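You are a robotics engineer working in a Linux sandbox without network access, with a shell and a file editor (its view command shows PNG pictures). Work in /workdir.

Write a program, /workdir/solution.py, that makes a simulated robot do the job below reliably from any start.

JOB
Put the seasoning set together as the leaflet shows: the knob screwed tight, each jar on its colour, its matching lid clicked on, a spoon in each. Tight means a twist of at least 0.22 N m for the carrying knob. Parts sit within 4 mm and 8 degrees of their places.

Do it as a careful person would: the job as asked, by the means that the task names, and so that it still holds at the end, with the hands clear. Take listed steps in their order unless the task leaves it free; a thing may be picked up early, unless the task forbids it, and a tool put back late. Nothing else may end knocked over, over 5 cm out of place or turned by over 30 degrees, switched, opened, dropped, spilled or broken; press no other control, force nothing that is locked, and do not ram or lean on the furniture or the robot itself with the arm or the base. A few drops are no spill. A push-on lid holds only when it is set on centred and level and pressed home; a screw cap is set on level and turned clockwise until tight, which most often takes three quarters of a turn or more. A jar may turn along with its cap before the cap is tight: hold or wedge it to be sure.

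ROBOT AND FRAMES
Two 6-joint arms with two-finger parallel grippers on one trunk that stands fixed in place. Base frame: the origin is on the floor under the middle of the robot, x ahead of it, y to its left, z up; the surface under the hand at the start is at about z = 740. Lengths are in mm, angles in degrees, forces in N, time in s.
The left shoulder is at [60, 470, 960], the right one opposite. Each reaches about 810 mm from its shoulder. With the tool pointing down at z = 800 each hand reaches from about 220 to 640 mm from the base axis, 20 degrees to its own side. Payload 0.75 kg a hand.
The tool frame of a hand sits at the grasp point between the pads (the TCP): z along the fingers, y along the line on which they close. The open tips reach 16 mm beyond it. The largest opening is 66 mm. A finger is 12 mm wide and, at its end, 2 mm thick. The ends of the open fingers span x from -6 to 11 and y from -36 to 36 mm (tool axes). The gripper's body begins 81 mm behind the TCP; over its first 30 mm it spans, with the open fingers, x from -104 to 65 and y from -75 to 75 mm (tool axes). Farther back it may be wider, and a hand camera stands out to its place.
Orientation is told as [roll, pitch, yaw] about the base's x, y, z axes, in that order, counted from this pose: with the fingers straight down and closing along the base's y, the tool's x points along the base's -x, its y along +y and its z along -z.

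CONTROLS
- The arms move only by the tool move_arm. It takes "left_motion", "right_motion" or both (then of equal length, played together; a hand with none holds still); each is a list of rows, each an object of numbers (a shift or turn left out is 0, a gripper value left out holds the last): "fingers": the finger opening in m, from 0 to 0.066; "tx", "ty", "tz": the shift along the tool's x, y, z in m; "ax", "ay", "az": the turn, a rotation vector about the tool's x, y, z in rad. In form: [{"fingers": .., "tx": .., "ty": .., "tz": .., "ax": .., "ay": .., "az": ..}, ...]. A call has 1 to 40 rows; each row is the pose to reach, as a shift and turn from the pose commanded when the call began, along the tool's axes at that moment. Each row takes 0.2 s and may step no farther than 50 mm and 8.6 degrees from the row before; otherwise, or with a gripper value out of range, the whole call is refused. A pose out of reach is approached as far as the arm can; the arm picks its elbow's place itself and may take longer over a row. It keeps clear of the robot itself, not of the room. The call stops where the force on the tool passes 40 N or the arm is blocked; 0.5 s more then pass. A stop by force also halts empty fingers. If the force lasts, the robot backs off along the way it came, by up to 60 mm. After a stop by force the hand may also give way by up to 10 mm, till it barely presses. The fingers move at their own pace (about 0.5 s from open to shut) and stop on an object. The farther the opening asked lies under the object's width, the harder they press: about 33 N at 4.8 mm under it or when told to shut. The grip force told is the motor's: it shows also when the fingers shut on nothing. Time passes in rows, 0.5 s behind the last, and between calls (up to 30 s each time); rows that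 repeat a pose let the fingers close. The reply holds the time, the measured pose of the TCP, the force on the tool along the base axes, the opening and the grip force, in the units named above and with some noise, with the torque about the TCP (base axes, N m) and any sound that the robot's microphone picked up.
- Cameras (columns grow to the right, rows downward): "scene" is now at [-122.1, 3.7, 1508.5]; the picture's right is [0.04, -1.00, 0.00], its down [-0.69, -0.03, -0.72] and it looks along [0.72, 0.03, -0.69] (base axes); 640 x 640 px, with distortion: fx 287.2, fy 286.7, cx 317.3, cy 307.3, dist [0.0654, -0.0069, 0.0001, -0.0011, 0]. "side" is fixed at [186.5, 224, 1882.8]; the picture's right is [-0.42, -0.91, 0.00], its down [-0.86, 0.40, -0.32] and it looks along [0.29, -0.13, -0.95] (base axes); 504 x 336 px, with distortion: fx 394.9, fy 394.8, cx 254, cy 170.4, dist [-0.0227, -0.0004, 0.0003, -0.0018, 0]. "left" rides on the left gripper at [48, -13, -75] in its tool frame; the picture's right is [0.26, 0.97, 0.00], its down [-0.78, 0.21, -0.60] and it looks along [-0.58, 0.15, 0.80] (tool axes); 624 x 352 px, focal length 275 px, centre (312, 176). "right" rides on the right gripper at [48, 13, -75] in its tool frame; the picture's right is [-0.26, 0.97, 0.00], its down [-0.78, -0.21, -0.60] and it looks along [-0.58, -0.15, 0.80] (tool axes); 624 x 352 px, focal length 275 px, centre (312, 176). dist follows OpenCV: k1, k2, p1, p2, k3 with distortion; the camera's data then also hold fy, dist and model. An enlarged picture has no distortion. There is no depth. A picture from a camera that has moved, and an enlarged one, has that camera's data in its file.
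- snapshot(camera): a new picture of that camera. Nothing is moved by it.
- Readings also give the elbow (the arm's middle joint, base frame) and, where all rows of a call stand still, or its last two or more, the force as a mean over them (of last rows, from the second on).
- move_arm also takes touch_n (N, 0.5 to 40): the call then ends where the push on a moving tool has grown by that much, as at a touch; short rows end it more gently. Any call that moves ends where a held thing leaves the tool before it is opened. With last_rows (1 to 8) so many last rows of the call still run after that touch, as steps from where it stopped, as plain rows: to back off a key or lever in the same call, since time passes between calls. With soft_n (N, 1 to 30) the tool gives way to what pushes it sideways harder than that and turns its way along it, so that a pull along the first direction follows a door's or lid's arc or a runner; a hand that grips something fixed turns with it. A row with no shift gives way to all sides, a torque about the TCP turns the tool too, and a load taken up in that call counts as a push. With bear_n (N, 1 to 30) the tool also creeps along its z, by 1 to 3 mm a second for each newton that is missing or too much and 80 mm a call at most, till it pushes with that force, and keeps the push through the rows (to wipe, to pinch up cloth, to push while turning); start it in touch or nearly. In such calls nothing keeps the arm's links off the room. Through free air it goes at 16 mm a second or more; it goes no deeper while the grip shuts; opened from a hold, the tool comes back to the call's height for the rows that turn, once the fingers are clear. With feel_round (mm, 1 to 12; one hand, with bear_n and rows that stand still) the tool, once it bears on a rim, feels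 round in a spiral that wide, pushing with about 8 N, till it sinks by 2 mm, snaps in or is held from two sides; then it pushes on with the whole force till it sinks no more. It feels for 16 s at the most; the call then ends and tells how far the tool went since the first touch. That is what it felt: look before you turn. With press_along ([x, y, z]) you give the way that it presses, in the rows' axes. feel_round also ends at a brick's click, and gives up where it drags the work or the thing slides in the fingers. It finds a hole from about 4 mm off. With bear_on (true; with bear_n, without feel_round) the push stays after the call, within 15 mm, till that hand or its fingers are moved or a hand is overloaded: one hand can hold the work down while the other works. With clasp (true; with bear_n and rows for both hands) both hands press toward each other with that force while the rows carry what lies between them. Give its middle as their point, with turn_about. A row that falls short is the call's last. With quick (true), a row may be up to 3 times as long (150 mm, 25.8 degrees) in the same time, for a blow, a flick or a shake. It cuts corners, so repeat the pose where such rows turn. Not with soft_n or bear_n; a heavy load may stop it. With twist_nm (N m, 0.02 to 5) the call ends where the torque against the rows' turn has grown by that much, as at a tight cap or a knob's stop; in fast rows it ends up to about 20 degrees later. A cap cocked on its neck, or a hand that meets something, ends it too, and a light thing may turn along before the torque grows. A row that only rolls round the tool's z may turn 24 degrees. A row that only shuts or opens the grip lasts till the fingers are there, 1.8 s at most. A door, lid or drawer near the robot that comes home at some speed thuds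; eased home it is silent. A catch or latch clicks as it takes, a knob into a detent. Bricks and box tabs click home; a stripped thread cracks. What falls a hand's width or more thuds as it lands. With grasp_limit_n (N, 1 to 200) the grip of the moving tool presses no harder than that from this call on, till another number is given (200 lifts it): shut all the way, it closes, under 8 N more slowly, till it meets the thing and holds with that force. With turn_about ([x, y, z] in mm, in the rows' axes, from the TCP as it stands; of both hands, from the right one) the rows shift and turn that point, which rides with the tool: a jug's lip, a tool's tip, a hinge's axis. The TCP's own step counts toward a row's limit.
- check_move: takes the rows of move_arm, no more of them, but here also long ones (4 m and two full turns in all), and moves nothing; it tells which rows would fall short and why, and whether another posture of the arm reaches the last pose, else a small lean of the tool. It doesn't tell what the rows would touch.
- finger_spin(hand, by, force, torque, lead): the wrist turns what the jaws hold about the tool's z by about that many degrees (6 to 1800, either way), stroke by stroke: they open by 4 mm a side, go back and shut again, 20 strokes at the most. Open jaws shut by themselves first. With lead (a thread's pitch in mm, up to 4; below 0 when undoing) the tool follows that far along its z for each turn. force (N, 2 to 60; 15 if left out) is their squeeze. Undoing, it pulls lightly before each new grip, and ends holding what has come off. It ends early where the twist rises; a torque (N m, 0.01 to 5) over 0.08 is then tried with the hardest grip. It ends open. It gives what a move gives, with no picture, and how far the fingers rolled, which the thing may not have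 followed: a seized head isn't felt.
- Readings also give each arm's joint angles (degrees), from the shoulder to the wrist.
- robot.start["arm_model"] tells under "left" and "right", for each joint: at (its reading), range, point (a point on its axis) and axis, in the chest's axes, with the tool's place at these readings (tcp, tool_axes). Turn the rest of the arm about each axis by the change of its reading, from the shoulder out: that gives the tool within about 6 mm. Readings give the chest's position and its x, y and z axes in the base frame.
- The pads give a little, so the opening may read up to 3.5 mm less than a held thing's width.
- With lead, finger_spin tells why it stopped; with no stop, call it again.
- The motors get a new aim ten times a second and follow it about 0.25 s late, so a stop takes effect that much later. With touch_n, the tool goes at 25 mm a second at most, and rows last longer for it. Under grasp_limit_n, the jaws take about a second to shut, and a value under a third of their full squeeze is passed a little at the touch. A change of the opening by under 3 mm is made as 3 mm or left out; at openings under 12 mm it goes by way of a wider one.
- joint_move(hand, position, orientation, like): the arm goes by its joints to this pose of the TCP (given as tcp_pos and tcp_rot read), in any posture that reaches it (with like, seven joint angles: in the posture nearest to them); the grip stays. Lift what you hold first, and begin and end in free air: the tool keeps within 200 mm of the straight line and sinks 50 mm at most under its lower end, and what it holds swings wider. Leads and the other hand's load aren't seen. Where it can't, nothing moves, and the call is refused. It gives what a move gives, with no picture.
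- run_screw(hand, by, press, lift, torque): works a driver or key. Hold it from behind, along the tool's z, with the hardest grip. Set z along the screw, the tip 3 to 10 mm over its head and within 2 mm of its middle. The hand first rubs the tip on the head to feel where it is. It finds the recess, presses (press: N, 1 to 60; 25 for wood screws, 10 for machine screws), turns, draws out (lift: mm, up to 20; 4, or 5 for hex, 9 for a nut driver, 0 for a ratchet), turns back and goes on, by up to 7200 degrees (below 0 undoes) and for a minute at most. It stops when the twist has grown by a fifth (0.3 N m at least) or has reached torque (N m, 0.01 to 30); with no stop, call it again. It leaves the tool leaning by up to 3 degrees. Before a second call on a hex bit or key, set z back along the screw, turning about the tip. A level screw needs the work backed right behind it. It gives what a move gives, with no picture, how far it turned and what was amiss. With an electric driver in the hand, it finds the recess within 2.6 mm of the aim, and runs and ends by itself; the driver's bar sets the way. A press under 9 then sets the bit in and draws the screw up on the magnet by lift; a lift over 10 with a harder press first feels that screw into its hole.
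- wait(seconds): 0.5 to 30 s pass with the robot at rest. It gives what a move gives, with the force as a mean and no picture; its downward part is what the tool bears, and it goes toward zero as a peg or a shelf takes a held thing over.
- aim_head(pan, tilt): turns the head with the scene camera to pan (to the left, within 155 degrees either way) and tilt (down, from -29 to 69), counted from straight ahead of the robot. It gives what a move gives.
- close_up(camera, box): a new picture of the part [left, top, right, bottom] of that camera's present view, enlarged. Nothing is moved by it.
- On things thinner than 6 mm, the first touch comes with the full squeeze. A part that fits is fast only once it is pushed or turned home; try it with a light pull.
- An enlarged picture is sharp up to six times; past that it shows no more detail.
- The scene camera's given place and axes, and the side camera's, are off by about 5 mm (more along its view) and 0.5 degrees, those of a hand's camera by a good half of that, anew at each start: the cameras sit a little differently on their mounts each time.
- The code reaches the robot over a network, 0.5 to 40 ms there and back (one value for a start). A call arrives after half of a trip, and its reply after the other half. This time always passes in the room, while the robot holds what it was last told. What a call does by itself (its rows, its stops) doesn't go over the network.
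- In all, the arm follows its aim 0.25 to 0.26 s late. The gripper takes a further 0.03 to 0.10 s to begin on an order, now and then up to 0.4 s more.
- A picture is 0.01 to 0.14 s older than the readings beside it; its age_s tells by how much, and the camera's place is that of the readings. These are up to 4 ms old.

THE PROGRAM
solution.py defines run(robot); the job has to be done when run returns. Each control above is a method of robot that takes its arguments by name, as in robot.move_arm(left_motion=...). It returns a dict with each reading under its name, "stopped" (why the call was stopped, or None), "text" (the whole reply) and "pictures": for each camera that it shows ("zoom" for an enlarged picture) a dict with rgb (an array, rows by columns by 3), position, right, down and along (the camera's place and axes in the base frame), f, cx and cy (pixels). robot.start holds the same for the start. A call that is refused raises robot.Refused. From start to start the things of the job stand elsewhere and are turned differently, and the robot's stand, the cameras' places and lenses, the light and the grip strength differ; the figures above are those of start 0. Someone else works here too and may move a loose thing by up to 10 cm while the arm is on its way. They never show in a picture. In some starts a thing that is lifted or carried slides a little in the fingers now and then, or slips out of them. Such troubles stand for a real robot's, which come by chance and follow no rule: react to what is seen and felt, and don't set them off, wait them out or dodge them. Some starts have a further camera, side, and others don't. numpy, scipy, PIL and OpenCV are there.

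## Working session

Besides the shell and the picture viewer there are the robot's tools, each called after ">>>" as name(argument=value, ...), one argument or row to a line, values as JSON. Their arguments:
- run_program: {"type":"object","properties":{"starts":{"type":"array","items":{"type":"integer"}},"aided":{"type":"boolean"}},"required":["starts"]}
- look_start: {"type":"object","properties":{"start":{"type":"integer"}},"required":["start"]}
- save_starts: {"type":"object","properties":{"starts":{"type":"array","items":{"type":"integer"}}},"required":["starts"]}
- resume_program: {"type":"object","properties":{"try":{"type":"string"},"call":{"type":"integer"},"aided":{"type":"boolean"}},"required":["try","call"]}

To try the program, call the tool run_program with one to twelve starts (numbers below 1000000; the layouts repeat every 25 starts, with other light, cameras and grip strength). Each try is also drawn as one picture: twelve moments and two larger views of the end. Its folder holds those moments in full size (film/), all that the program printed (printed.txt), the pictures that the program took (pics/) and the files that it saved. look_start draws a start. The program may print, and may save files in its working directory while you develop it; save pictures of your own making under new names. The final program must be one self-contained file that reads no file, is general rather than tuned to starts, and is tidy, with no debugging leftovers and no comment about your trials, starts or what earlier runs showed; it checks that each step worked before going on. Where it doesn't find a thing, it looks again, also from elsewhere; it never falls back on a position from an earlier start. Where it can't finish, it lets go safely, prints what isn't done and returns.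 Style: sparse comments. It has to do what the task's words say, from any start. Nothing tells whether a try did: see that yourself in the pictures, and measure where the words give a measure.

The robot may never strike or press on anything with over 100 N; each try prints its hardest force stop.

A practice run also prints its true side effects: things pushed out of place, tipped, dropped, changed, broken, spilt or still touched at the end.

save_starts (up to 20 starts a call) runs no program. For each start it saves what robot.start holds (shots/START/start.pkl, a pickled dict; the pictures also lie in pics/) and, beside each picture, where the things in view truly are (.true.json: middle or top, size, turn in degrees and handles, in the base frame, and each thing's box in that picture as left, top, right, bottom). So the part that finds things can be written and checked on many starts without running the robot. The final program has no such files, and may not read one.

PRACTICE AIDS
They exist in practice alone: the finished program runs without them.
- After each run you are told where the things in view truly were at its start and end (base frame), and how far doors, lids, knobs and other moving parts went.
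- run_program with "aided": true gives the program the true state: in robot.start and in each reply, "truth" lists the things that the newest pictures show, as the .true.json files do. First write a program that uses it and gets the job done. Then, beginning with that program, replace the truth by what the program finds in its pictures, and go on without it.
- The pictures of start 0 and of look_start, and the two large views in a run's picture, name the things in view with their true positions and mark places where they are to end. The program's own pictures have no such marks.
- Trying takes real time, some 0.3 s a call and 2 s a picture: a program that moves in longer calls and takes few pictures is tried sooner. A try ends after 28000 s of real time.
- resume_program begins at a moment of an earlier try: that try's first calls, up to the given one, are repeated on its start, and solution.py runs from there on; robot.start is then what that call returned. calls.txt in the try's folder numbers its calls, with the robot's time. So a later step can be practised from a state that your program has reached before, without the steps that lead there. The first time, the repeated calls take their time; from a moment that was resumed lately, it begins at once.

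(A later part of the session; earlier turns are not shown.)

```bash
cd /workdir; wc -l src/*.py work/harness.py work/e3.py; cat src/10_geom.py src/20_shapes.py
```

```text
  204 src/10_geom.py
   63 src/20_shapes.py
  224 src/30_vision.py
  206 src/40_arm.py
   42 src/50_room.py
  284 src/70_hands.py
   75 work/harness.py
   42 work/e3.py
 1140 total
"""Assembles the seasoning set with two arms, guided by the head and hand cameras."""
import collections
import functools
import itertools

import cv2
import numpy as np
from scipy.optimize import least_squares
from scipy.spatial import ConvexHull, cKDTree
from scipy.spatial.transform import Rotation

TABLE = 740.0
UP = np.array([0.0, 0.0, 1.0])
DEG = np.pi / 180


# ---------------------------------------------------------------- geometry (mm, degrees)

def rot(axis, angle):
    i, j = (axis + 1) % 3, (axis + 2) % 3
    R = np.zeros(np.shape(angle) + (3, 3))
    R[..., axis, axis] = 1
    R[..., i, i] = R[..., j, j] = np.cos(angle * DEG)
    R[..., j, i] = np.sin(angle * DEG)
    R[..., i, j] = -R[..., j, i]
    return R


def pose(p=(0, 0, 0), R=np.eye(3)):
    T = np.zeros(np.broadcast_shapes(np.shape(p)[:-1], R.shape[:-2]) + (4, 4))
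    T[..., :3, :3], T[..., :3, 3], T[..., 3, 3] = R, p, 1
    return T


def flat(x, y, yaw=0.0, z=TABLE):
    return pose((x, y, z), rot(2, yaw))


def inv(T):
    return pose(-T[:3, :3].T @ T[:3, 3], T[:3, :3].T)


def apply(T, points):
    points = np.asarray(points, float)
    return points @ T[..., :3, :3].swapaxes(-1, -2) + (T[..., None, :3, 3] if points.ndim > 1 else T[..., :3, 3])


def shifted(T, by):
    return pose(T[..., :3, 3] + by, T[..., :3, :3])


def backed(T, by):
    return T @ pose((0, 0, -by))


def from_twist(d):
    return pose(d[:3], Rotation.from_rotvec(d[3:]).as_matrix())


def to_twist(T):
    return np.r_[T[:3, 3], Rotation.from_matrix(T[:3, :3]).as_rotvec()]


def adjoint(T):
    """Carries twists from the frame T into the frame that T is given in."""
    R = T[:3, :3]
    return np.block([[R, np.cross(T[:3, 3], R, axisb=0).T], [0 * R, R]])


def norm(v):
    return np.linalg.norm(v, axis=-1)


def unit(v):
    v = np.asarray(v, float)
    return v / np.maximum(norm(v), 1e-9)[..., None]


def wrap(angle, period=360):
    return (angle + period / 2) % period - period / 2


def heading(v):
    return np.arctan2(v[..., 1], v[..., 0]) / DEG


def angle_between(a, b):
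    return np.arccos(np.clip(unit(a) @ unit(b), -1, 1)) / DEG


def align(a, b):
    """The smallest rotation that takes direction a to direction b."""
    return Rotation.from_rotvec(unit(np.cross(a, b)) * angle_between(a, b) * DEG).as_matrix()


class Frame:
    """A pose relative to a parent frame (or to the room), optionally with a shape."""

    def __init__(self, T, parent=None, shape=None):
        self.T, self.parent, self.shape = T, parent, shape

    @property
    def world(self):
        return self.T if self.parent is None else self.parent.world @ self.T

    @property
    def pos(self):
        return self.world[:3, 3]

    @property
    def axis(self):
        return self.world[:3, 2]

    def chain(self):
        return [self] + ([] if self.parent is None else self.parent.chain())

    def attach(self, parent):
        T = self.world
        self.T, self.parent = T if parent is None else inv(parent.world) @ T, parent


class Shape:
    """Turned solids, boxes and bores: edges to fit, and a distance for sight lines and clearance."""

    def __init__(self, opaque=None):
        self.rings, self.lines, self.cones, self.boxes, self.bores = [], [], [], [], []
        self.hulls, self.outlined, self.opaque = [], [], opaque or self
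        self.lo, self.hi = np.full(3, np.inf), np.full(3, -np.inf)

    def _grow(self, lo, hi):
        self.lo, self.hi = np.minimum(self.lo, lo), np.maximum(self.hi, hi)
        self.middle, self.radius = (self.lo + self.hi) / 2, norm(self.hi - self.lo) / 2
        return self

    def turned(self, profile, rings=None, outline=True):
        for (r0, z0), (r1, z1) in zip(profile, profile[1:]):
            if z1 > z0:
                self.cones.append((r0, z0, r1, z1))
                self.outlined += [(r0, z0, r1, z1)] * outline
                r = max(r0, r1)
                self._grow((-r, -r, z0), (r, r, z1))
        self.rings += [(0, 0, z, r) for r, z in (profile if rings is None else rings)]
        return self

    def box(self, lo, hi, edges=True):
        self.boxes.append((np.array(lo, float), np.array(hi, float)))
        corners = list(itertools.product(*zip(lo, hi)))
        self.lines += [(a, b) for a, b in itertools.combinations(corners, 2)
                       if edges and np.count_nonzero(np.subtract(a, b)) == 1]
        return self._grow(lo, hi)

    def hull(self, corners):
        self.hulls.append(np.unique(ConvexHull(corners).equations.round(6), axis=0))
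        return self._grow(np.min(corners, 0), np.max(corners, 0))

    def bore(self, r, z0, z1, rings, at=(0, 0)):
        self.bores.append((*at, r, z0, z1))
        self.rings += [(*at, z, r) for z in rings]
        return self

    def distance(self, P):
        r, z = np.hypot(P[..., 0], P[..., 1]), P[..., 2]
        d = np.full(r.shape, 1e3)
        for r0, z0, r1, z1 in self.cones:
            side, end = r - np.interp(z, (z0, z1), (r0, r1)), np.maximum(z0 - z, z - z1)
            d = np.minimum(d, np.where((side > 0) & (end > 0), np.hypot(side, end), np.maximum(side, end)))
        for lo, hi in self.boxes:
            out = np.maximum(lo - P, P - hi)
            d = np.minimum(d, norm(np.maximum(out, 0)) + np.minimum(out.max(-1), 0))
        for planes in self.hulls:
            d = np.minimum(d, (P @ planes[:, :3].T + planes[:, 3]).max(-1))
        for x, y, radius, z0, z1 in self.bores:
            d = np.maximum(d, np.minimum(radius - np.hypot(P[..., 0] - x, P[..., 1] - y), np.minimum(z - z0, z1 - z)))
        return d

    @functools.cache
    def cloud(self, step=2.0):
        """Points on the surface, about that far apart."""
        axes = [np.linspace(a, b, int((b - a) / 2) + 2) for a, b in zip(self.lo, self.hi)]
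        grid = np.stack(np.meshgrid(*axes), -1).reshape(-1, 3)
        points = grid[np.abs(self.distance(grid) + 0.6) < 1.1]
        points = points[np.argsort(-norm(points - self.middle))]
        return points[np.unique(((points - self.middle) // step), axis=0, return_index=True)[1]]

    def edges(self, eye, step):
        """Points and tangents on the creases, and on the outline as seen from the eye."""
        points, tangents = [], []
        for x, y, z, r in self.rings:
            a = np.linspace(0, 2 * np.pi, int(np.clip(2 * np.pi * r / step, 12, 90)), endpoint=False)
            points.append(np.c_[x + r * np.cos(a), y + r * np.sin(a), z + 0 * a])
            tangents.append(np.c_[-np.sin(a), np.cos(a), 0 * a])
        lines = list(self.lines)
        for r0, z0, r1, z1 in self.outlined:
            c = (r0 + (r1 - r0) * (eye[2] - z0) / (z1 - z0)) / max(np.hypot(eye[0], eye[1]), 1e-6)
            for side in (-1, 1) if abs(c) < 1 else ():
                a = np.arctan2(eye[1], eye[0]) + side * np.arccos(c)
                lines.append([(r * np.cos(a), r * np.sin(a), z) for r, z in ((r0, z0), (r1, z1))])
        for a, b in np.array(lines, float).reshape(-1, 2, 3):
            n = int(np.clip(round(norm(b - a) / step), 0, 60))
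            points.append(a + np.outer((np.arange(n) + 0.5) / max(n, 1), b - a))
            tangents.append(np.tile(unit(b - a), (n, 1)))
        return np.vstack(points), np.vstack(tangents)


# ---------------------------------------------------------------- the gripper and the parts

def finger_shape(side):
    sections = ((16, -2, 8, 1.5), (-46, -25, 27, 22), (-57, -30, 30, 26), (-81, -20, 20, 26))
    shape = Shape().hull([(x, side * y, z) for z, x0, x1, t in sections for x in (x0, x1) for y in (0, t)])
    a, b, c = (-1.87, 0, 16), (8.03, 0, 16), (8.03, side * 1.52, 16)
    shape.lines += [(a, b), (b, c), (a, (-14.03, side * 3.22, -20)), (c, (15.47, side * 16.7, -20))]
    return shape


def plate(bottom, top, hole_radius, hole_floor):
    shape = Shape().box((-83, -83, bottom), (83, 83, top))
    for seat in SEATS:
        shape.bore(hole_radius, hole_floor or -5, 40, (top, hole_floor), seat)
    return shape


def spacer(length):
    shape = Shape().turned([(9, 0), (9, length)]).bore(4.6, -5, length + 5, (length - 1.3,))
    shape.rings += [(0, 0, length, 6.0)]
    return shape


FINGERS = {side: finger_shape(side) for side in (-1, 1)}
PALM = (Shape().box((-25, -75, -106), (22, 75, -81)).box((-30, -40, -200), (30, 40, -106))
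        .box((-120, -24, -140), (-30, 24, -97)).box((20, -25, -104), (67, 25, -76)))
SEATS = [(43, 43), (-43, 43), (-43, -43), (43, -43)]
PLATE_TOP, SEAT_FLOOR, POST_TOP = 17.5, 12.7, 150.0
BAND = [(25.9, 33.7), (25.9, 52.7)]
SHAPES = {
    'stand': plate(3, PLATE_TOP, 26.85, SEAT_FLOOR)
    .turned([(4, PLATE_TOP), (4, POST_TOP - 1), (3, POST_TOP)], rings=[(4, PLATE_TOP), (3, POST_TOP)]),
    'short spacer': spacer(22),
    'guard': plate(0, 6, 27.5, 0).turned([(11, 6), (11, 28)]).bore(4.65, -5, 40, (28,)),
    'long spacer': spacer(70),
    'knob': Shape().turned([(9.4, 0), (9.4, 12.4), (17, 16.85), (17, 27.85), (13.2, 32)]),
    'jar': Shape(Shape().turned(BAND).bore(25, 0, 70, ())).turned(BAND)
    .turned([(25.5, 0), (25.5, 58), (22.7, 62), (22.7, 70)], rings=[(25.5, 0), (22.7, 70)], outline=False),
    'lid': Shape().turned([(26, 0), (26, 12.25), (24.25, 14)]).bore(9.3, -5, 20, (13.4,)),
    'spoon': Shape().turned([(2, 18), (2, 47), (6.5, 47), (8.7, 50), (8.7, 55), (12.5, 55), (12.5, 58), (9, 58), (9, 78)])
    .turned([(2, 0), (6, 5), (6, 13), (2, 18)], rings=[], outline=False),
}
# Where each part is gripped: height on its axis, how far the fingertips reach past that, its width.
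GRIPS = {'stand': (105, 14, 8), 'short spacer': (15, 8, 18), 'guard': (20, 9, 22), 'long spacer': (60, 10, 18),
         'knob': (22, 11, 34), 'jar': (54, 8, 51.5), 'lid': (8, 5, 52), 'spoon': (69, 8, 18), 'stem': (33, 5, 4)}
WEIGHTS = {'stand': 0.45, 'guard': 0.07, 'jar': 0.06}


class Thing(Frame):
    def __init__(self, kind, T, colour=None):
        super().__init__(T, None, SHAPES[kind])
        self.kind, self.colour = kind, colour
        self.name = f'{colour} {kind}' if colour else kind

    @property
    def middle(self):
        return apply(self.world, self.shape.middle)

    @property
    def upright(self):
        return self.axis[2] > 0.95
```

```bash
cd /workdir; cat src/30_vision.py src/40_arm.py src/50_room.py
```

```text
# ---------------------------------------------------------------- pictures and model fitting

def sample(image, uv):
    uv = np.asarray(uv, np.float32)
    rows = uv.reshape(len(uv), -1, 2)
    out = cv2.remap(image, rows[..., 0], rows[..., 1], cv2.INTER_LINEAR, borderMode=cv2.BORDER_CONSTANT)
    return out.reshape(uv.shape[:-1] + image.shape[2:])


def camera_pose(picture):
    axes = np.array([picture[k] for k in ('right', 'down', 'along')], float).T
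    return pose(picture['position'], Rotation.from_matrix(axes).as_matrix())


def crop(uv, size, zoom):
    """The box, shaped like the picture and inside it, that holds these pixels."""
    size = np.array(size)
    lo, hi = np.clip(uv.min(0), 0, size), np.clip(uv.max(0), 0, size)
    span = np.round(size * np.clip(((hi - lo) / size).max(), 1 / zoom, 1))
    corner = np.clip((lo + hi - span) // 2, 0, size - span)
    return [int(v) for v in np.r_[corner, corner + span]]


class View:
    """A picture, its camera's frame, and the gripper frames that may stand in the way."""

    def __init__(self, picture, camera, blockers=()):
        self.rgb, self.camera, self.blockers = np.asarray(picture['rgb']), camera, list(blockers)
        self.f, self.centre = float(picture['f']), np.array([picture['cx'], picture['cy']], float) - 0.5
        self.size = np.array(self.rgb.shape[1::-1])
        self._tensor = None

    def project(self, points):
        P = apply(inv(self.camera.world), points)
        return P[..., :2] / np.maximum(P[..., 2:], 1.0) * self.f + self.centre

    def inside(self, uv, margin=3):
        return np.all((uv >= margin) & (uv <= self.size - 1 - margin), axis=-1)

    def on_level(self, uv, z):
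        T = self.camera.world
        xy = (np.asarray(uv, float) - self.centre) / self.f
        ray = xy @ T[:3, :2].T + T[:3, 2]
        return T[:3, 3] + ray * ((z - T[2, 3]) / np.minimum(ray[..., 2:], -1e-3))

    def scale(self, point):
        return self.f / norm(point - self.camera.pos)

    @property
    def tensor(self):
        """Colour structure tensor of the picture's relative contrast."""
        if self._tensor is None:
            image = cv2.GaussianBlur(self.rgb.astype(np.float32), (0, 0), 0.9)
            level = cv2.GaussianBlur(image.mean(2), (0, 0), 3.0) + 35
            gx, gy = (cv2.Scharr(image, -1, 1 - k, k) / (32 * level[..., None]) for k in (0, 1))
            self._tensor = np.dstack([(gx * gx).sum(2), (gx * gy).sum(2), (gy * gy).sum(2)])
        return self._tensor

    def visible(self, points, bodies, gap=0.35):
        """Which points are in the picture and not behind one of the bodies or a gripper."""
        eye = self.camera.pos
        seen = self.inside(self.project(points), -40) & ((points - eye) @ self.camera.axis > 20)
        length, ray = norm(eye - points), unit(eye - points)
        for body in list(bodies) + self.blockers:
            shape, back = body.shape.opaque, inv(body.world)
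            start, way = apply(back, points), ray @ back[:3, :3].T
            with np.errstate(divide='ignore', invalid='ignore'):
                a, b = (shape.lo - 2 - start) / way, (shape.hi + 2 - start) / way
            near = np.maximum(np.fmin(a, b).max(1), 0.5)
            far = np.minimum(np.fmax(a, b).min(1), length - 25)
            i = np.flatnonzero(seen & (far > near))
            if len(i):
                steps = near[i, None] + (far - near)[i, None] * np.linspace(0, 1, 36) ** 1.5
                depth = shape.distance(start[i, None] + way[i, None] * steps[..., None]).min(1)
                seen[i] = depth > (1.0 if body in self.blockers else -gap)
        return seen


def across(tensor, normal):
    """Squared contrast across edges with this normal, less what runs the wrong way."""
    nx, ny = normal[..., 0], normal[..., 1]
    a = tensor[..., 0] * nx * nx + 2 * tensor[..., 1] * nx * ny + tensor[..., 2] * ny * ny
    return np.maximum(3 * a - 2 * (tensor[..., 0] + tensor[..., 2]), 0)


def trust(contrast2):
    return contrast2 / (contrast2 + 0.028 ** 2)


class Outline:
    """The edges of one body that one view should show."""

    def __init__(self, view, body, others=(), spacing=4.0):
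        self.view, self.body = view, body
        T = body.world
        step = spacing / view.scale(apply(T, body.shape.middle))
        points, tangents = body.shape.edges(apply(inv(T), view.camera.pos), max(step, 0.7))
        seen = view.visible(apply(T, points), {body, *others} - set(view.blockers))
        self.points, self.tangents = points[seen], tangents[seen]
        self.place()

    def place(self):
        T = self.body.world
        self.xyz = apply(T, self.points)
        self.uv = self.view.project(self.xyz)
        along = unit(self.view.project(apply(T, self.points + 0.1 * self.tangents)) - self.uv)
        self.normal = along[:, ::-1] * (1, -1)

    def find_edges(self, reach, keep=4):
        """For each point, the offsets and strengths of the best edges along its normal."""
        offsets = np.arange(-np.ceil(reach) - 1, np.ceil(reach) + 1.1, 0.5)
        uv = self.uv[:, None] + self.normal[:, None] * offsets[:, None]
        c = across(sample(self.view.tensor, uv), self.normal[:, None]) * self.view.inside(uv, 1)
        g = np.sqrt(c)
        left, mid, right = g[:, :-4], g[:, 2:-2], g[:, 4:]
        peak = (mid >= g[:, 1:-3]) & (mid > g[:, 3:-1]) & (left > 0) & (right > 0)
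        strength = np.where(peak, trust(c[:, 2:-2]), 0)
        fine = np.clip((right - left) / np.maximum(2 * (2 * mid - left - right), 1e-9), -0.5, 0.5)
        best = np.argsort(-strength, 1)[:, :keep]
        return np.take_along_axis(offsets[2:-2] + fine, best, 1), np.take_along_axis(strength, best, 1)

    def support(self, within=1.3):
        """The share of the outline that lies on an edge in the picture."""
        self.place()
        shown = self.view.inside(self.uv)
        if shown.sum() < 6:
            return 0.0
        offset, strength = self.find_edges(3)
        return float((np.minimum(2 * strength, 1) * (np.abs(offset) < within)).max(1)[shown].mean())

    def slope(self, frame):
        """Pixels that each point moves along its normal per twist of the frame."""
        sign = (frame in self.body.chain()) - (frame in self.view.camera.chain())
        C, T = self.view.camera.world, frame.world
        P = apply(inv(C), self.xyz)
        pull = np.c_[self.normal, -(self.normal * P[:, :2]).sum(1) / P[:, 2]] * (self.view.f / P[:, 2:])
        pull = pull @ C[:3, :3].T @ T[:3, :3]
        return sign * np.c_[pull, np.cross(apply(inv(T), self.xyz), pull)]


def support(outlines):
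    counts = [o.view.inside(o.uv).sum() for o in outlines]
    return np.average([o.support() for o in outlines], weights=counts) if sum(counts) else 0.0


def best_shift(outlines, radius):
    """The shift in the picture, within the radius, that lays these outlines best on its edges."""
    view = outlines[0].view
    uv, normal = np.vstack([o.uv for o in outlines]), np.vstack([o.normal for o in outlines])
    cell = max(1.0, radius / 24)
    n = int(np.ceil(radius / cell))
    sector = np.round(np.arctan2(normal[:, 1], normal[:, 0]) / (np.pi / 8)).astype(int) % 8
    grid = np.stack(np.meshgrid(np.arange(-n, n + 1), np.arange(-n, n + 1)), -1).reshape(-1, 2) * cell
    score = np.zeros(len(grid))
    for k in np.unique(sector):
        edge = trust(across(view.tensor, np.array([np.cos(k * np.pi / 8), np.sin(k * np.pi / 8)], np.float32)))
        edge = cv2.GaussianBlur(edge, (0, 0), 0.8 * cell + 0.4) - 0.7 * cv2.GaussianBlur(edge, (0, 0), 3 * cell + 3)
        score += sample(edge, uv[sector == k, None] + grid).sum(0)
    score *= 1 - 0.3 * (norm(grid) / radius) ** 2
    return grid[np.argmax(np.where(norm(grid) <= radius, score, 0))]


def freedom(shift, turn):
    """Twists of one standard deviation along and about a frame's own axes."""
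    return np.diag(np.r_[np.broadcast_to(shift, 3), np.broadcast_to(turn, 3) * DEG])


def fit(groups, free, others=()):
    """Moves the free frames until the bodies' edges lie on those in the pictures.

    groups: (view, bodies, search radius in mm); free: frame -> its likely twists as columns.
    Returns the outlines and each frame's remaining covariance.
    """
    frames = list(free)
    start = {f: f.T.copy() for f in frames}
    ends = np.cumsum([0] + [free[f].shape[1] for f in frames])
    spans = {f: slice(a, b) for f, a, b in zip(frames, ends, ends[1:])}
    u, hessian = np.zeros(ends[-1]), np.eye(ends[-1])
    others = {*others, *(b for _, bodies, _ in groups for b in bodies)}

    def trace():
        sets = [[Outline(view, b, others) for b in bodies] for view, bodies, _ in groups]
        return [[o for o in outlines if len(o.points)] for outlines in sets]

    def slopes(outline):
        return np.hstack([outline.slope(f) @ free[f] for f in frames])

    def solve(J, target, weight):
        H = J.T @ (J * weight[:, None]) + np.eye(len(u))
        return np.linalg.solve(H, J.T @ (weight * target) - u), H

    def advance(step):
        u[:] += step
        for f in frames:
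            f.T = start[f] @ from_twist(free[f] @ u[spans[f]])

    rough = []
    for (view, bodies, radius), outlines in zip(groups, trace()):
        if radius and outlines:
            shift = best_shift(outlines, max(3.0, radius * view.scale(outlines[0].xyz.mean(0))))
            rough += [(slopes(o), o.normal @ shift) for o in outlines]
    if rough:
        J, target = np.vstack([r[0] for r in rough]), np.concatenate([r[1] for r in rough])
        advance(solve(J, target, np.full(len(J), 0.003))[0])
    outlines = []
    for retrace, widths in ((1, (7, 5, 4)), (0, (4, 3, 2.2)), (1, (2.2, 1.6, 1.2)), (0, (1.2, 1.0, 1.0))):
        if retrace:
            outlines = sum(trace(), [])
        if not outlines:
            break
        for o in outlines:
            o.place()
        J = np.vstack([slopes(o) for o in outlines])
        offset, strength = (np.vstack(a) for a in zip(*[o.find_edges(2.5 * widths[0]) for o in outlines]))
        step = np.zeros(len(u))
        for width in np.repeat(widths, 3):
            w = strength * np.exp(-0.5 * ((offset - (J @ step)[:, None]) / width) ** 2)
            total = w.sum(1) + 1e-9
            step, hessian = solve(J, (w * offset).sum(1) / total, total / (total + 0.3) / (2 * width ** 2))
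        advance(step)
    spread = np.linalg.inv(hessian)
    return outlines, {f: free[f] @ spread[spans[f], spans[f]] @ free[f].T for f in frames}


# ---------------------------------------------------------------- the arms

UPPER_ARM, FOREARM, HAND, ELBOW_BEND = 305.9, 300.0, 199.7, 11.31
LOWEST, HIGHEST = np.array([[-100, -98, 28, -125, 15, -168], [100, 64, 165, 125, 121, 168]], float)
SAG = np.array([0, 0.118, 0.086, 0.6, 0.38, 0])           # degrees per N m of the arm's own weight
GIVE = np.array([0, 0.27, 0.25, 2.0, 1.0, 0])             # degrees per N m of a load
FRICTION = np.array([0.13, 0.65, 0.33, 0.1, 0.15, 0.18])  # degrees by which a joint trails its aim
TOOL_DOWN = np.diag([-1.0, 1.0, -1.0])
WIDE = 66.0


class Mishap(Exception):
    """A step that did not work and may be tried again."""


def eased(count):
    """Fractions of a way that start and end gently, about `count` at full pace."""
    steps = np.ones(int(np.ceil(max(count - 1, 0))) + 2)
    steps[[0, -1]] = 0.6, 0.4
    return np.cumsum(steps) / steps.sum()


class Arm:
    """One arm. Its joints q are the true ones: the readings plus calibrated offsets."""

    def __init__(self, robot, side):
        self.robot, self.side, self.sign = robot, side, 1 if side == 'left' else -1
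        self.shoulder = np.array([60, 470 * self.sign, 960.0])
        self.offset, self.bias, self.way, self.load = np.zeros(6), np.zeros(6), np.zeros(6), 0.0
        self.tool, self.held, self.parked = Frame(pose()), None, False
        self.fingers = {s: Frame(pose(), self.tool, FINGERS[s]) for s in FINGERS}
        self.body = [Frame(pose(), self.tool, PALM), *self.fingers.values()]
        self.read(robot.start)
        self.mount = inv(self.tool.T) @ camera_pose(robot.start['pictures'][side])
        self.camera = Frame(self.mount.copy(), self.tool)
        self.resume()

    def links(self, q):
        """The tool's pose, the joints' axes, the wrist and the elbow."""
        A = rot(2, q[..., 0])
        B = A @ rot(1, q[..., 1] + q[..., 2])
        C = B @ rot(2, q[..., 3])
        R = C @ rot(1, q[..., 4]) @ rot(2, q[..., 5])
        elbow = self.shoulder + (A @ rot(1, q[..., 1] + ELBOW_BEND))[..., 2] * UPPER_ARM
        wrist = elbow + B[..., 2] * FOREARM
        axes = A[..., 2], A[..., 1], A[..., 1], B[..., 2], C[..., 1], R[..., 2]
        return pose(wrist + R[..., 2] * HAND, R), axes, wrist, elbow

    def fk(self, q):
        return self.links(q)[0]

    def ik(self, T, stretch=605.5):
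        R = T[..., :3, :3]
        w = T[..., :3, 3] - R[..., 2] * HAND - self.shoulder
        d = np.clip(norm(w), np.abs(w[..., 2]) + 20, stretch)
        bend = np.arccos(np.clip((d * d - UPPER_ARM ** 2 - FOREARM ** 2) / (2 * UPPER_ARM * FOREARM), -1, 1))
        lean = np.arccos(w[..., 2] / d) - np.arctan2(FOREARM * np.sin(bend), UPPER_ARM + FOREARM * np.cos(bend))
        M = (rot(2, heading(w)) @ rot(1, (lean + bend) / DEG)).swapaxes(-1, -2) @ R
        return np.stack([heading(w), lean / DEG - ELBOW_BEND, bend / DEG + ELBOW_BEND, heading(M[..., 2]),
                         np.arccos(np.clip(M[..., 2, 2], -1, 1)) / DEG,
                         np.arctan2(M[..., 2, 1], -M[..., 2, 0]) / DEG], -1)

    def reaches(self, T):
        q = self.ik(T)
        return np.all((q > LOWEST) & (q < HIGHEST), -1)

    def droop(self, q):
        T, axes, wrist, elbow = self.links(q)
        pivots = self.shoulder, self.shoulder, elbow, wrist, wrist, wrist

        def torques(point):
            return np.array([np.cross(UP, point - pivot) @ axis for pivot, axis in zip(pivots, axes)]) * 9.81e-3

        own = 0.9 * (torques(elbow) + torques(wrist)) * (0, 1, 1, 0, 0, 0) + 0.8 * torques(apply(T, (-8, 0, -100)))
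        return SAG * own + GIVE * self.load * torques(T[:3, 3])

    def read(self, reply):
        roll, pitch, yaw = reply[self.side + '_tcp_rot']
        self.locate(pose(reply[self.side + '_tcp_pos'], rot(2, yaw) @ rot(1, pitch) @ rot(0, roll) @ TOOL_DOWN))
        self.width = reply[self.side + '_gripper_width']
        for s, finger in self.fingers.items():
            finger.T = pose((0, s * self.width / 2, 0))
        return reply

    def locate(self, reading):
        self.q = self.ik(reading, 605.9) + self.offset
        self.tool.T = self.fk(self.q)

    def adjust(self, offset):
        change, self.offset = offset - self.offset, offset
        self.q, self.goal, self.wish = self.q + change, self.goal + change, self.wish + change
        self.tool.T = self.fk(self.q)

    def aim_for(self, q):
        return self.fk(q - self.offset - self.droop(q) + FRICTION * self.way + self.bias)

    def resume(self):
        """Takes up from where the arm stands, after a call that left its command unknown."""
        self.goal, self.wish, self.synced = self.q, self.q + self.bias, False
        self.aim = self.aim_for(self.q)

    def sync(self):
        """Makes the robot's commanded pose known again by an absolute move."""
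        aim = self.aim_for(self.goal)
        turn = Rotation.from_matrix(aim[:3, :3] @ TOOL_DOWN).as_euler('xyz', degrees=True)
        like = np.insert(self.goal * [-self.sign, 1, 1, -self.sign, 1, -self.sign], 2, 0)
        try:
            self.read(self.robot.joint_move(hand=self.side, position=aim[:3, 3].tolist(), orientation=turn.tolist(),
                                            like=like.tolist()))
            self.aim, self.synced = aim, True
        except self.robot.Refused:
            pass

    def send(self, aims, width=None, **options):
        rows = []
        for aim in aims:
            twist = to_twist(inv(self.aim) @ aim) * [1e-3, 1e-3, 1e-3, 1, 1, 1]
            rows.append(dict(zip(('tx', 'ty', 'tz', 'ax', 'ay', 'az'), twist.tolist())))
            if width is not None:
                rows[-1]['fingers'] = float(np.clip(width, 0, WIDE)) / 1000
        reply = self.read(self.robot.move_arm(**{self.side + '_motion': rows}, **options))
        self.aim, self.parked = aims[-1], False
        if reply['stopped']:
            self.resume()
        return reply

    def follow(self, path, width=None):
        """Runs through joint positions, aiming so as to make up for sag and friction."""
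        aims = [self.aim]
        for q in path:
            change = q + self.bias - self.wish
            self.way = np.where(np.abs(change) > 0.015, np.sign(change), self.way)
            self.goal, self.wish, last = q, q + self.bias, aims[-1]
            step = to_twist(inv(last) @ self.aim_for(q))
            parts = int(max(norm(step[:3]) / 48, norm(step[3:]) / DEG / 8.3)) + 1
            aims += [last @ from_twist(step * (k + 1) / parts) for k in range(parts)]
        aims = aims[1:]
        while aims:
            count = next((k for k, aim in enumerate(aims[:40]) if norm(to_twist(inv(self.aim) @ aim)[3:]) > 2.7), 40)
            stopped = self.send(aims[:count], width)['stopped']
            if stopped:
                raise Mishap(f'the {self.side} arm was stopped: {stopped}')
            aims = aims[count:]

    def straight(self, start, end, pace=30.0):
        step = to_twist(inv(start) @ end)
        count = max(norm(step[:3]) / pace, norm(step[3:]) / DEG / (pace / 5))
        return [self.ik(start @ from_twist(step * s), 601) for s in eased(count)]

    def swing(self, start, end):
        a, b = self.ik(start, 601), self.ik(end, 601)
        poses = self.fk(np.linspace(a, b, 13))
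        steps = np.array([to_twist(inv(p) @ r) for p, r in zip(poses, poses[1:])])
        count = 12 * max(norm(steps[:, :3]).max() / 42, norm(steps[:, 3:]).max() / DEG / 7.5, abs(b[2] - a[2]) / 100)
        return [a + (b - a) * s for s in eased(count * (1 + 3 * self.load))]

    def move(self, T, pace=30.0, width=None):
        self.follow(self.straight(self.fk(self.goal), T, pace), width)

    def miss(self, point=(0, 0, 10)):
        return apply(self.tool.T, point) - apply(self.fk(self.goal), point)

    def trim(self, point=(0, 0, 10), gain=0.7):
        """Lets waist, shoulder and wrist make up, in the next move, for what the point now misses."""
        joints = [0, 1, 4]
        nudged = apply(self.fk(self.goal + np.eye(6)[joints]), point) - apply(self.fk(self.goal), point)
        change = np.linalg.solve(nudged @ nudged.T + 0.3 * np.eye(3), nudged @ -self.miss(point))
        self.bias[joints] += np.clip(gain * change, -1.5, 1.5)

    def rest(self):
        """Stops pressing: aims at where the tool is."""
        self.goal, self.wish, self.way = self.q, self.q + self.bias, np.zeros(6)
        self.follow([self.goal])

    def grip(self, width):
        self.send([self.aim], width)
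        for _ in range(3):
            before = self.width
            if abs(before - width) < 2.5:
                break
            self.send([self.aim])
            if abs(self.width - before) < 0.4:
                break

    def view(self, points=None, zoom=2.5):
        """A picture from the hand camera, enlarged round the points if any are given."""
        if points is None:
            picture = self.robot.snapshot(camera=self.side)['pictures'][self.side]
        else:
            P = apply(inv(self.camera.world), points)
            box = crop(P[:, :2] / np.maximum(P[:, 2:], 20) * 275 + (312, 176), (624, 352), zoom)
            picture = self.robot.close_up(camera=self.side, box=box)['pictures']['zoom']
        self.locate(camera_pose(picture) @ inv(self.mount))
        return View(picture, self.camera, [*self.fingers.values(), *self.other.body])

    def outline(self, T, width, held=True):
        """Points on the gripper, the forearm and what is held, for these tool poses."""
        parts = [PALM.cloud(10.0)] + [FINGERS[s].cloud(6.0) + (0, s * width / 2, 0) for s in FINGERS]
        if held and self.held:
            parts.append(apply(self.held.T, self.held.shape.cloud(7.0)))
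        _, _, wrist, elbow = self.links(self.ik(T))
        line = wrist[..., None, :] + (elbow - wrist)[..., None, :] * np.linspace(0, 1, 16)[:, None]
        forearm = [line + (x, y, -40) for x, y in ((25, 25), (-25, 25), (25, -25), (-25, -25), (0, 0))]
        return np.concatenate([apply(T, np.vstack(parts))] + forearm, -2)


# ---------------------------------------------------------------- room to move in

CELL, CORNER, CELLS = 2.0, np.array([60.0, -800.0]), (440, 800)
MARGINS = np.array([0, 2, 4, 8, 12, 18, 26])


def cells(points):
    index = ((points[..., :2] - CORNER) / CELL + 0.5).astype(int)
    return np.clip(index[..., 0], 0, CELLS[0] - 1), np.clip(index[..., 1], 0, CELLS[1] - 1)


def grown(image, radius):
    size = 2 * int(round(radius)) + 1
    return cv2.dilate(image, cv2.getStructuringElement(cv2.MORPH_ELLIPSE, (size, size)))


def stamped(points):
    heights = np.zeros(CELLS, np.float32)
    np.maximum.at(heights, cells(points), (points[:, 2] - TABLE).astype(np.float32))
    return heights


class Relief:
    """Heights above the table, grown by each of the margins. All below them counts as solid."""

    def __init__(self, heights):
        self.heights, layers = heights, []
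        for margin, step in zip(MARGINS, np.diff(MARGINS, prepend=0)):
            heights = grown(heights, step / CELL)
            layers.append(np.where(heights > 0, heights + 0.8 * margin, 1.0) + TABLE)
        self.layers = np.stack(layers, -1).astype(np.float32)

    def open(self, points):
        """Whether the points keep well away from everything, the table included."""
        return (self.clearance(points) >= 18) & (points[..., 2].min(-1) > TABLE + 17)

    def clearance(self, points):
        """The largest margin that each set of points keeps; below zero for a collision."""
        kept = (points[..., 2:] > self.layers[cells(points)]).all(-2).sum(-1)
        return np.r_[-5, MARGINS][kept]
```

```bash
cd /workdir; cat src/70_hands.py
```

```text
# ---------------------------------------------------------------- looking, picking and placing

TURNS = np.arange(0, 360, 7.5)
TILTS = np.array([0, 10, 20, 28, 36, 44, 50, -10, -20, -30.0])
ON_TABLE = freedom((10, 10, 1), (0.3, 0.3, 5))
Plan = collections.namedtuple('Plan', 'cost arm grasp turn drop')


def grasps(grip, tilts):
    """Tool poses in a part's frame, by tilt from its axis and by turn about it."""
    height, depth, _ = GRIPS[grip]
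    R = rot(2, TURNS) @ rot(1, 180 - np.asarray(tilts, float)[:, None])
    return pose(UP * height - R @ (3, 0, 16 - depth), R)


def opening(grip, spare):
    return min(GRIPS[grip][2] + spare, WIDE)


def crowding(clearance):
    return np.interp(clearance, (-5, 0, 2, 4, 8, 12, 18, 26), (np.inf, 40, 12, 5, 2, 0.8, 0.3, 0))


def strain(q, load=0.0):
    """How awkward a posture is. With the elbow nearly straight, friction reads as a large force."""
    return (q[..., 5] / 130) ** 2 + (q[..., 3] / 70) ** 2 + (np.maximum(58 + 50 * load - q[..., 2], 0) / 14) ** 2


def turning(thing, basis):
    """The same freedom, without the turn that cannot be seen on a round part."""
    return basis if thing.kind in ('stand', 'guard') else basis * np.array([1, 1, 1, 1, 1, 0])[:, None]


class Hands:
    """What the two arms do with single things."""

    def __init__(self, robot):
        self.robot = robot
        self.arms = self.left, self.right = Arm(robot, 'left'), Arm(robot, 'right')
        self.left.other, self.right.other = self.right, self.left
        self.things, self.clutter = [], np.zeros(CELLS, np.float32)

    def loose(self, thing):
        return not any(arm.tool in thing.chain() for arm in self.arms)

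    def relief(self, without=(), arm=None):
        clouds = [apply(t.world, t.shape.cloud()) for t in self.things if self.loose(t) and t not in without]
        heights = np.maximum(self.clutter, stamped(np.vstack(clouds + [np.zeros((1, 3))])))
        if arm is not None and not arm.parked:
            heights = np.maximum(heights, grown(stamped(arm.outline(arm.tool.T, arm.width)), 8))
        return Relief(heights)

    def travel(self, arm, T, width=None):
        """Goes to a pose over everything in the way, no higher than needed."""
        relief, start = self.relief(arm=arm.other), arm.fk(arm.goal)
        for level in np.arange(min(start[2, 3], T[2, 3]), 1100, 15).tolist() + [1100]:
            a, b = (shifted(P, UP * max(level - P[2, 3], 0)) for P in (start, T))
            between = arm.fk(np.linspace(arm.ik(a, 601), arm.ik(b, 601), 2 * len(arm.swing(a, b))))
            if relief.open(arm.outline(between, max(arm.width, width or 0))).all():
                break
        arm.bias = np.zeros(6)
        rise, fall = (arm.straight(p, r) if abs(p[2, 3] - r[2, 3]) > 1 else [] for p, r in ((start, a), (b, T)))
        if not arm.synced:
            arm.follow(rise)
            arm.sync()
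            rise = []
        arm.follow(rise + arm.swing(a, b) + fall, width)

    def park(self, *arms):
        for arm in arms:
            if not arm.parked:
                self.travel(arm, pose((300, 560 * arm.sign, 1040), TOOL_DOWN), None if arm.held else WIDE)
                arm.parked = True

    def rate(self, arm, poses, width, relief, via=(), load=0.0):
        """The cost of each pose: infinite if it, or one on the way to it, is out of reach or blocked."""
        cost = np.full(poses.shape[:-2], np.inf)
        able = np.all([arm.reaches(T) for T in (poses, *via)], 0)
        if able.any():
            cost[able] = crowding(relief.clearance(arm.outline(poses[able], width, False)))
            cost[able] += strain(arm.ik(poses[able]), load)
        return cost

    def viewpoints(self, arm, point, distance, tilts, spins=(0,)):
        """Poses from which the hand camera sees the point clear of the fingers, and their costs."""
        spot = apply(arm.camera.T, distance * unit((0, -0.33, 1)))
        grid = np.array(list(itertools.product(TURNS[::2], tilts, spins)), float)
        R = rot(2, grid[:, 0]) @ rot(1, 180 - grid[:, 1]) @ rot(2, grid[:, 2])
        poses = pose(point - R @ spot, R)
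        poses = poses[arm.reaches(poses)]
        poses = poses[self.relief(arm=arm.other).open(arm.outline(poses, WIDE))]
        return poses, strain(arm.ik(poses))

    def corners(self, things, margin=12):
        boxes = [apply(t.world, list(itertools.product(*zip(t.shape.lo - margin, t.shape.hi + margin)))) for t in things]
        return np.vstack(boxes)

    def calibrate_camera(self, arm):
        """Finds where the camera sits on the hand from the look of the open fingers."""
        picture = self.robot.close_up(camera=arm.side, box=[170, 50, 454, 210])['pictures']['zoom']
        results = []
        for depth in (0, -3.5, 3.5, -7, 7):
            arm.camera.T = arm.mount @ pose((0, 0, depth))
            outlines, _ = fit([(View(picture, arm.camera), list(arm.fingers.values()), 6)],
                              {arm.camera: freedom((2.5, 2.5, 3.5), 0.2)})
            results.append((support(outlines), arm.camera.T))
        score, arm.camera.T = max(results, key=lambda r: r[0])
        return score

    def calibrate_arms(self, stand):
        """Finds the joints' offsets, and the stand's place, from views of the stand."""
        sightings, guess = [], stand.T.copy()
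        prior = np.r_[np.tile((1, 1, 1, 3, 3, 3), 2), 10, 10, 3]

        def misfit(x):
            rows = [x / prior]
            for arm, reading, seen, whiten in sightings:
                tool = arm.fk(reading + (x[:6] if arm is self.left else x[6:12]))
                rows.append(whiten @ to_twist(inv(guess @ flat(*x[12:], 0) @ seen) @ tool))
            return np.concatenate(rows)

        x = np.zeros(15)
        for arm in self.arms:
            self.park(arm.other)
            poses, cost = self.viewpoints(arm, stand.pos + 25 * UP, 270, (0, 15, 30, 45), (-70, 0, 70))
            poses, cost = poses[cost < 3], cost[cost < 3]
            q, chosen = arm.ik(poses) * (2, 1.5, 1.5, 1, 1, 0.7), [np.argmin(cost)]
            while len(chosen) < 6:
                chosen.append(np.argmax(norm(q[:, None] - q[chosen]).min(1)))
            for k, i in enumerate(chosen[:1] + sorted(chosen[1:], key=lambda i: q[i, 5])):
                self.travel(arm, poses[i], WIDE)
                view = arm.view()
                for radius in (50 if k < 2 else 20, 0):
                    outlines, spread = fit([(view, [stand], radius)], {arm.tool: freedom(8, 3)}, self.things)
                self.note('calibrate', view, outlines)
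                if support(outlines) > 0.55:
                    noise = 2 * spread[arm.tool] + freedom(0.5, 0.15) ** 2
                    sightings.append((arm, arm.q - arm.offset, inv(stand.T) @ arm.tool.T,
                                      np.linalg.inv(np.linalg.cholesky(noise))))
                    x = least_squares(misfit, x, loss='soft_l1', f_scale=2).x
                    stand.T = guess @ flat(*x[12:], 0)
                for each, offset in zip(self.arms, (x[:6], x[6:12])):
                    each.adjust(offset)
        print('offsets', x.round(2), 'misfit', np.sqrt((misfit(x)[15:].reshape(-1, 6) ** 2).mean(1)).round(1))

    def note(self, *a):
        pass

    def sight(self, arm, thing, radius=22):
        """Measures a thing on the table from where the hand is."""
        view = arm.view()
        outlines, _ = fit([(view, [thing], radius)], {thing: turning(thing, ON_TABLE)}, self.things)
        self.note('sight ' + thing.name, view, outlines)
        if support(outlines) < 0.45:
            raise Mishap(f'the {thing.name} is not where it was')

    def play(self, arm, amount):
        """How the held thing may have moved between the fingers."""
        thing = arm.held
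        basis = freedom((amount, 0.25, amount), (0.3, amount, 0.3 + amount / 4))
        return turning(thing, adjoint(inv(thing.T) @ pose((3, 0, 10))) @ basis)

    def check_hold(self, arm):
        thing, before = arm.held, arm.held.T.copy()
        if abs(arm.width - arm.expected) > 4:
            raise Mishap(f'the {thing.name} is not in the hand')
        view = arm.view()
        outlines, _ = fit([(view, [thing], 7)], {thing: self.play(arm, 4)}, self.things)
        slid = to_twist(inv(before) @ thing.T)
        self.note('hold ' + thing.name, view, outlines, slid)
        if norm(slid[:3]) < 3 and norm(slid[3:]) < 3 * DEG:
            thing.T = before
            fit([(view, [thing], 0)], {thing: self.play(arm, 0.8)}, self.things)

    def pick(self, arm, thing, G, grip=None):
        """Looks at the thing, grips it with the tool at G in its frame, and lifts it."""
        grip = grip or thing.kind
        self.park(arm.other)
        relief, T = self.relief(), thing.world @ G
        looks = [shifted(backed(T, back), UP * rise) for rise in (0, 25, 50, 80) for back in (70, 100, 130)]
        self.travel(arm, next((L for L in looks if relief.open(arm.outline(L, WIDE))), looks[-1]), WIDE)
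        self.sight(arm, thing)
        T = thing.world @ G
        arm.move(backed(T, 30), width=opening(grip, 24))
        arm.trim()
        arm.move(T, 12)
        miss = (inv(arm.tool.T) @ T)[:3, 3]
        arm.grip(0)
        arm.expected = GRIPS[grip][2] - 1.5
        print('gripped', thing.name, arm.width, 'miss', miss.round(1))
        if abs(arm.width - arm.expected) > 3:
            raise Mishap(f'the fingers missed the {thing.name}')
        thing.T, thing.parent, arm.held = shifted(inv(G), miss * (1, 0, 1)), arm.tool, thing
        arm.load = WEIGHTS.get(thing.kind, 0)
        arm.move(shifted(T, 25 * UP), 15)
        self.check_hold(arm)

    def release(self, arm, parent=None, spare=14):
        thing, arm.load = arm.held, 0
        arm.rest()
        thing.attach(parent)
        arm.held = None
        arm.grip(arm.width + spare)

    def set_down(self, arm, target):
        thing = arm.held
        T = target @ inv(thing.T)
        self.travel(arm, shifted(T, 20 * UP))
        arm.trim()
        arm.move(shifted(T, -2 * UP), 8)
        self.release(arm)
        x, y, _ = thing.pos
        thing.T = flat(x, y, heading(thing.T[:3, 0]))
        arm.move(shifted(arm.fk(arm.goal), 25 * UP), 15)

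    def plan(self, thing, target, arms, tilts=TILTS, entry=0, turns=None, drops=(0,)):
        """The best arm and grasp to bring a thing to its target; None if there is none."""
        relief, G, best = self.relief([thing]), grasps(thing.kind, tilts), None
        for arm in arms:
            start, end = thing.world @ G, target @ G
            take = self.rate(arm, start, opening(thing.kind, 24), relief, [backed(start, 70), shifted(start, 30 * UP)], WEIGHTS.get(thing.kind, 0))
            hover = shifted(end, (entry + 25) * UP)
            put = np.array([self.rate(arm, shifted(end, drop * UP), opening(thing.kind, 14), relief, [hover]) + drop / 12
                            for drop in drops])
            cost = take[:, :, None] + put.min(0)[:, None] + (np.asarray(tilts)[:, None, None] / 30) ** 2
            turn = TURNS - TURNS[:, None]
            if turns is not None:
                cost[:, ~np.isin(turn % 360, turns)] = np.inf
            t, i, j = np.unravel_index(np.argmin(cost), cost.shape)
            if cost[t, i, j] < (best.cost if best else np.inf):
                best = Plan(cost[t, i, j], arm, G[t, i], turn[i, j], drops[np.argmin(put[:, t, j])])
        return best

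    def watch(self, arm, point, distance):
        """Brings the idle arm's camera to look at a point from the side."""
        poses, cost = self.viewpoints(arm, point, distance, (45, 55, 65))
        ahead = unit((point - arm.other.camera.pos)[:2])
        cost += 2 * np.abs(unit(point[:2] - poses[:, :2, 3]) @ ahead) - 3 * poses[:, 2, 2]
        if len(poses):
            self.travel(arm, poses[np.argmin(cost)], WIDE)
        return len(poses) > 0

    def measure(self, arm, stand, mark, watched):
        """Measures the held thing and the stand together, by one camera or both."""
        thing, other = arm.held, arm.other
        stand.T = flat(*stand.pos[:2], heading(stand.T[:3, 0]))
        built = [t for t in self.things if stand in t.chain()]
        views = [arm.view()]
        free = {stand: freedom((4, 4, 1.5), (0.25, 0.25, 1.5)), thing: self.play(arm, 1.0)}
        if watched:
            views.append(other.view(np.vstack([self.corners([stand], 0), mark + 40 * UP])))
            free[other.tool] = freedom(1.5, 0.35)
        before = inv(stand.world) @ thing.world
        outlines, _ = fit([(v, bodies, 6) for v in views for bodies in (built, [thing])], free, self.things)
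        for v in views:
            self.note('measure ' + thing.name, v, outlines, to_twist(inv(before) @ inv(stand.world) @ thing.world))

    def enter(self, arm, stand, place, entry, watched, depth=9):
        """Lowers the held thing into the opening of its place on the stand; tries again where it catches."""
        thing = arm.held

        def tool(height):
            return shifted(stand.world @ place, height * UP) @ inv(thing.T)

        self.travel(arm, tool(entry + 24))
        mark = apply(stand.world @ place, entry * UP)
        watched = watched and self.watch(arm.other, mark - 20 * UP, 270)
        for aside in ((0, 0), (0, 0), (1, 0), (-1, 0), (0, 1), (0, -1)):
            aside = rot(2, arm.q[0]) @ (*aside, 0)
            self.measure(arm, stand, mark, watched)
            for height in (15, 9, 4.5):
                arm.move(shifted(tool(entry + height), aside), 4)
                print('stage', height, arm.miss(thing.T[:3, 3]).round(1))
                arm.trim(thing.T[:3, 3], 0.8 if height > 10 else 0.6)
                if height == 9:
                    self.measure(arm, stand, mark, watched)
            arm.move(shifted(tool(entry - depth), aside), 3)
            print('in', arm.miss(thing.T[:3, 3]).round(1))
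            if arm.miss(thing.T[:3, 3])[2] < 0.55 * depth:
                return tool
            arm.move(tool(entry + 24), 12)
        raise Mishap(f'the {thing.name} does not go in')
```

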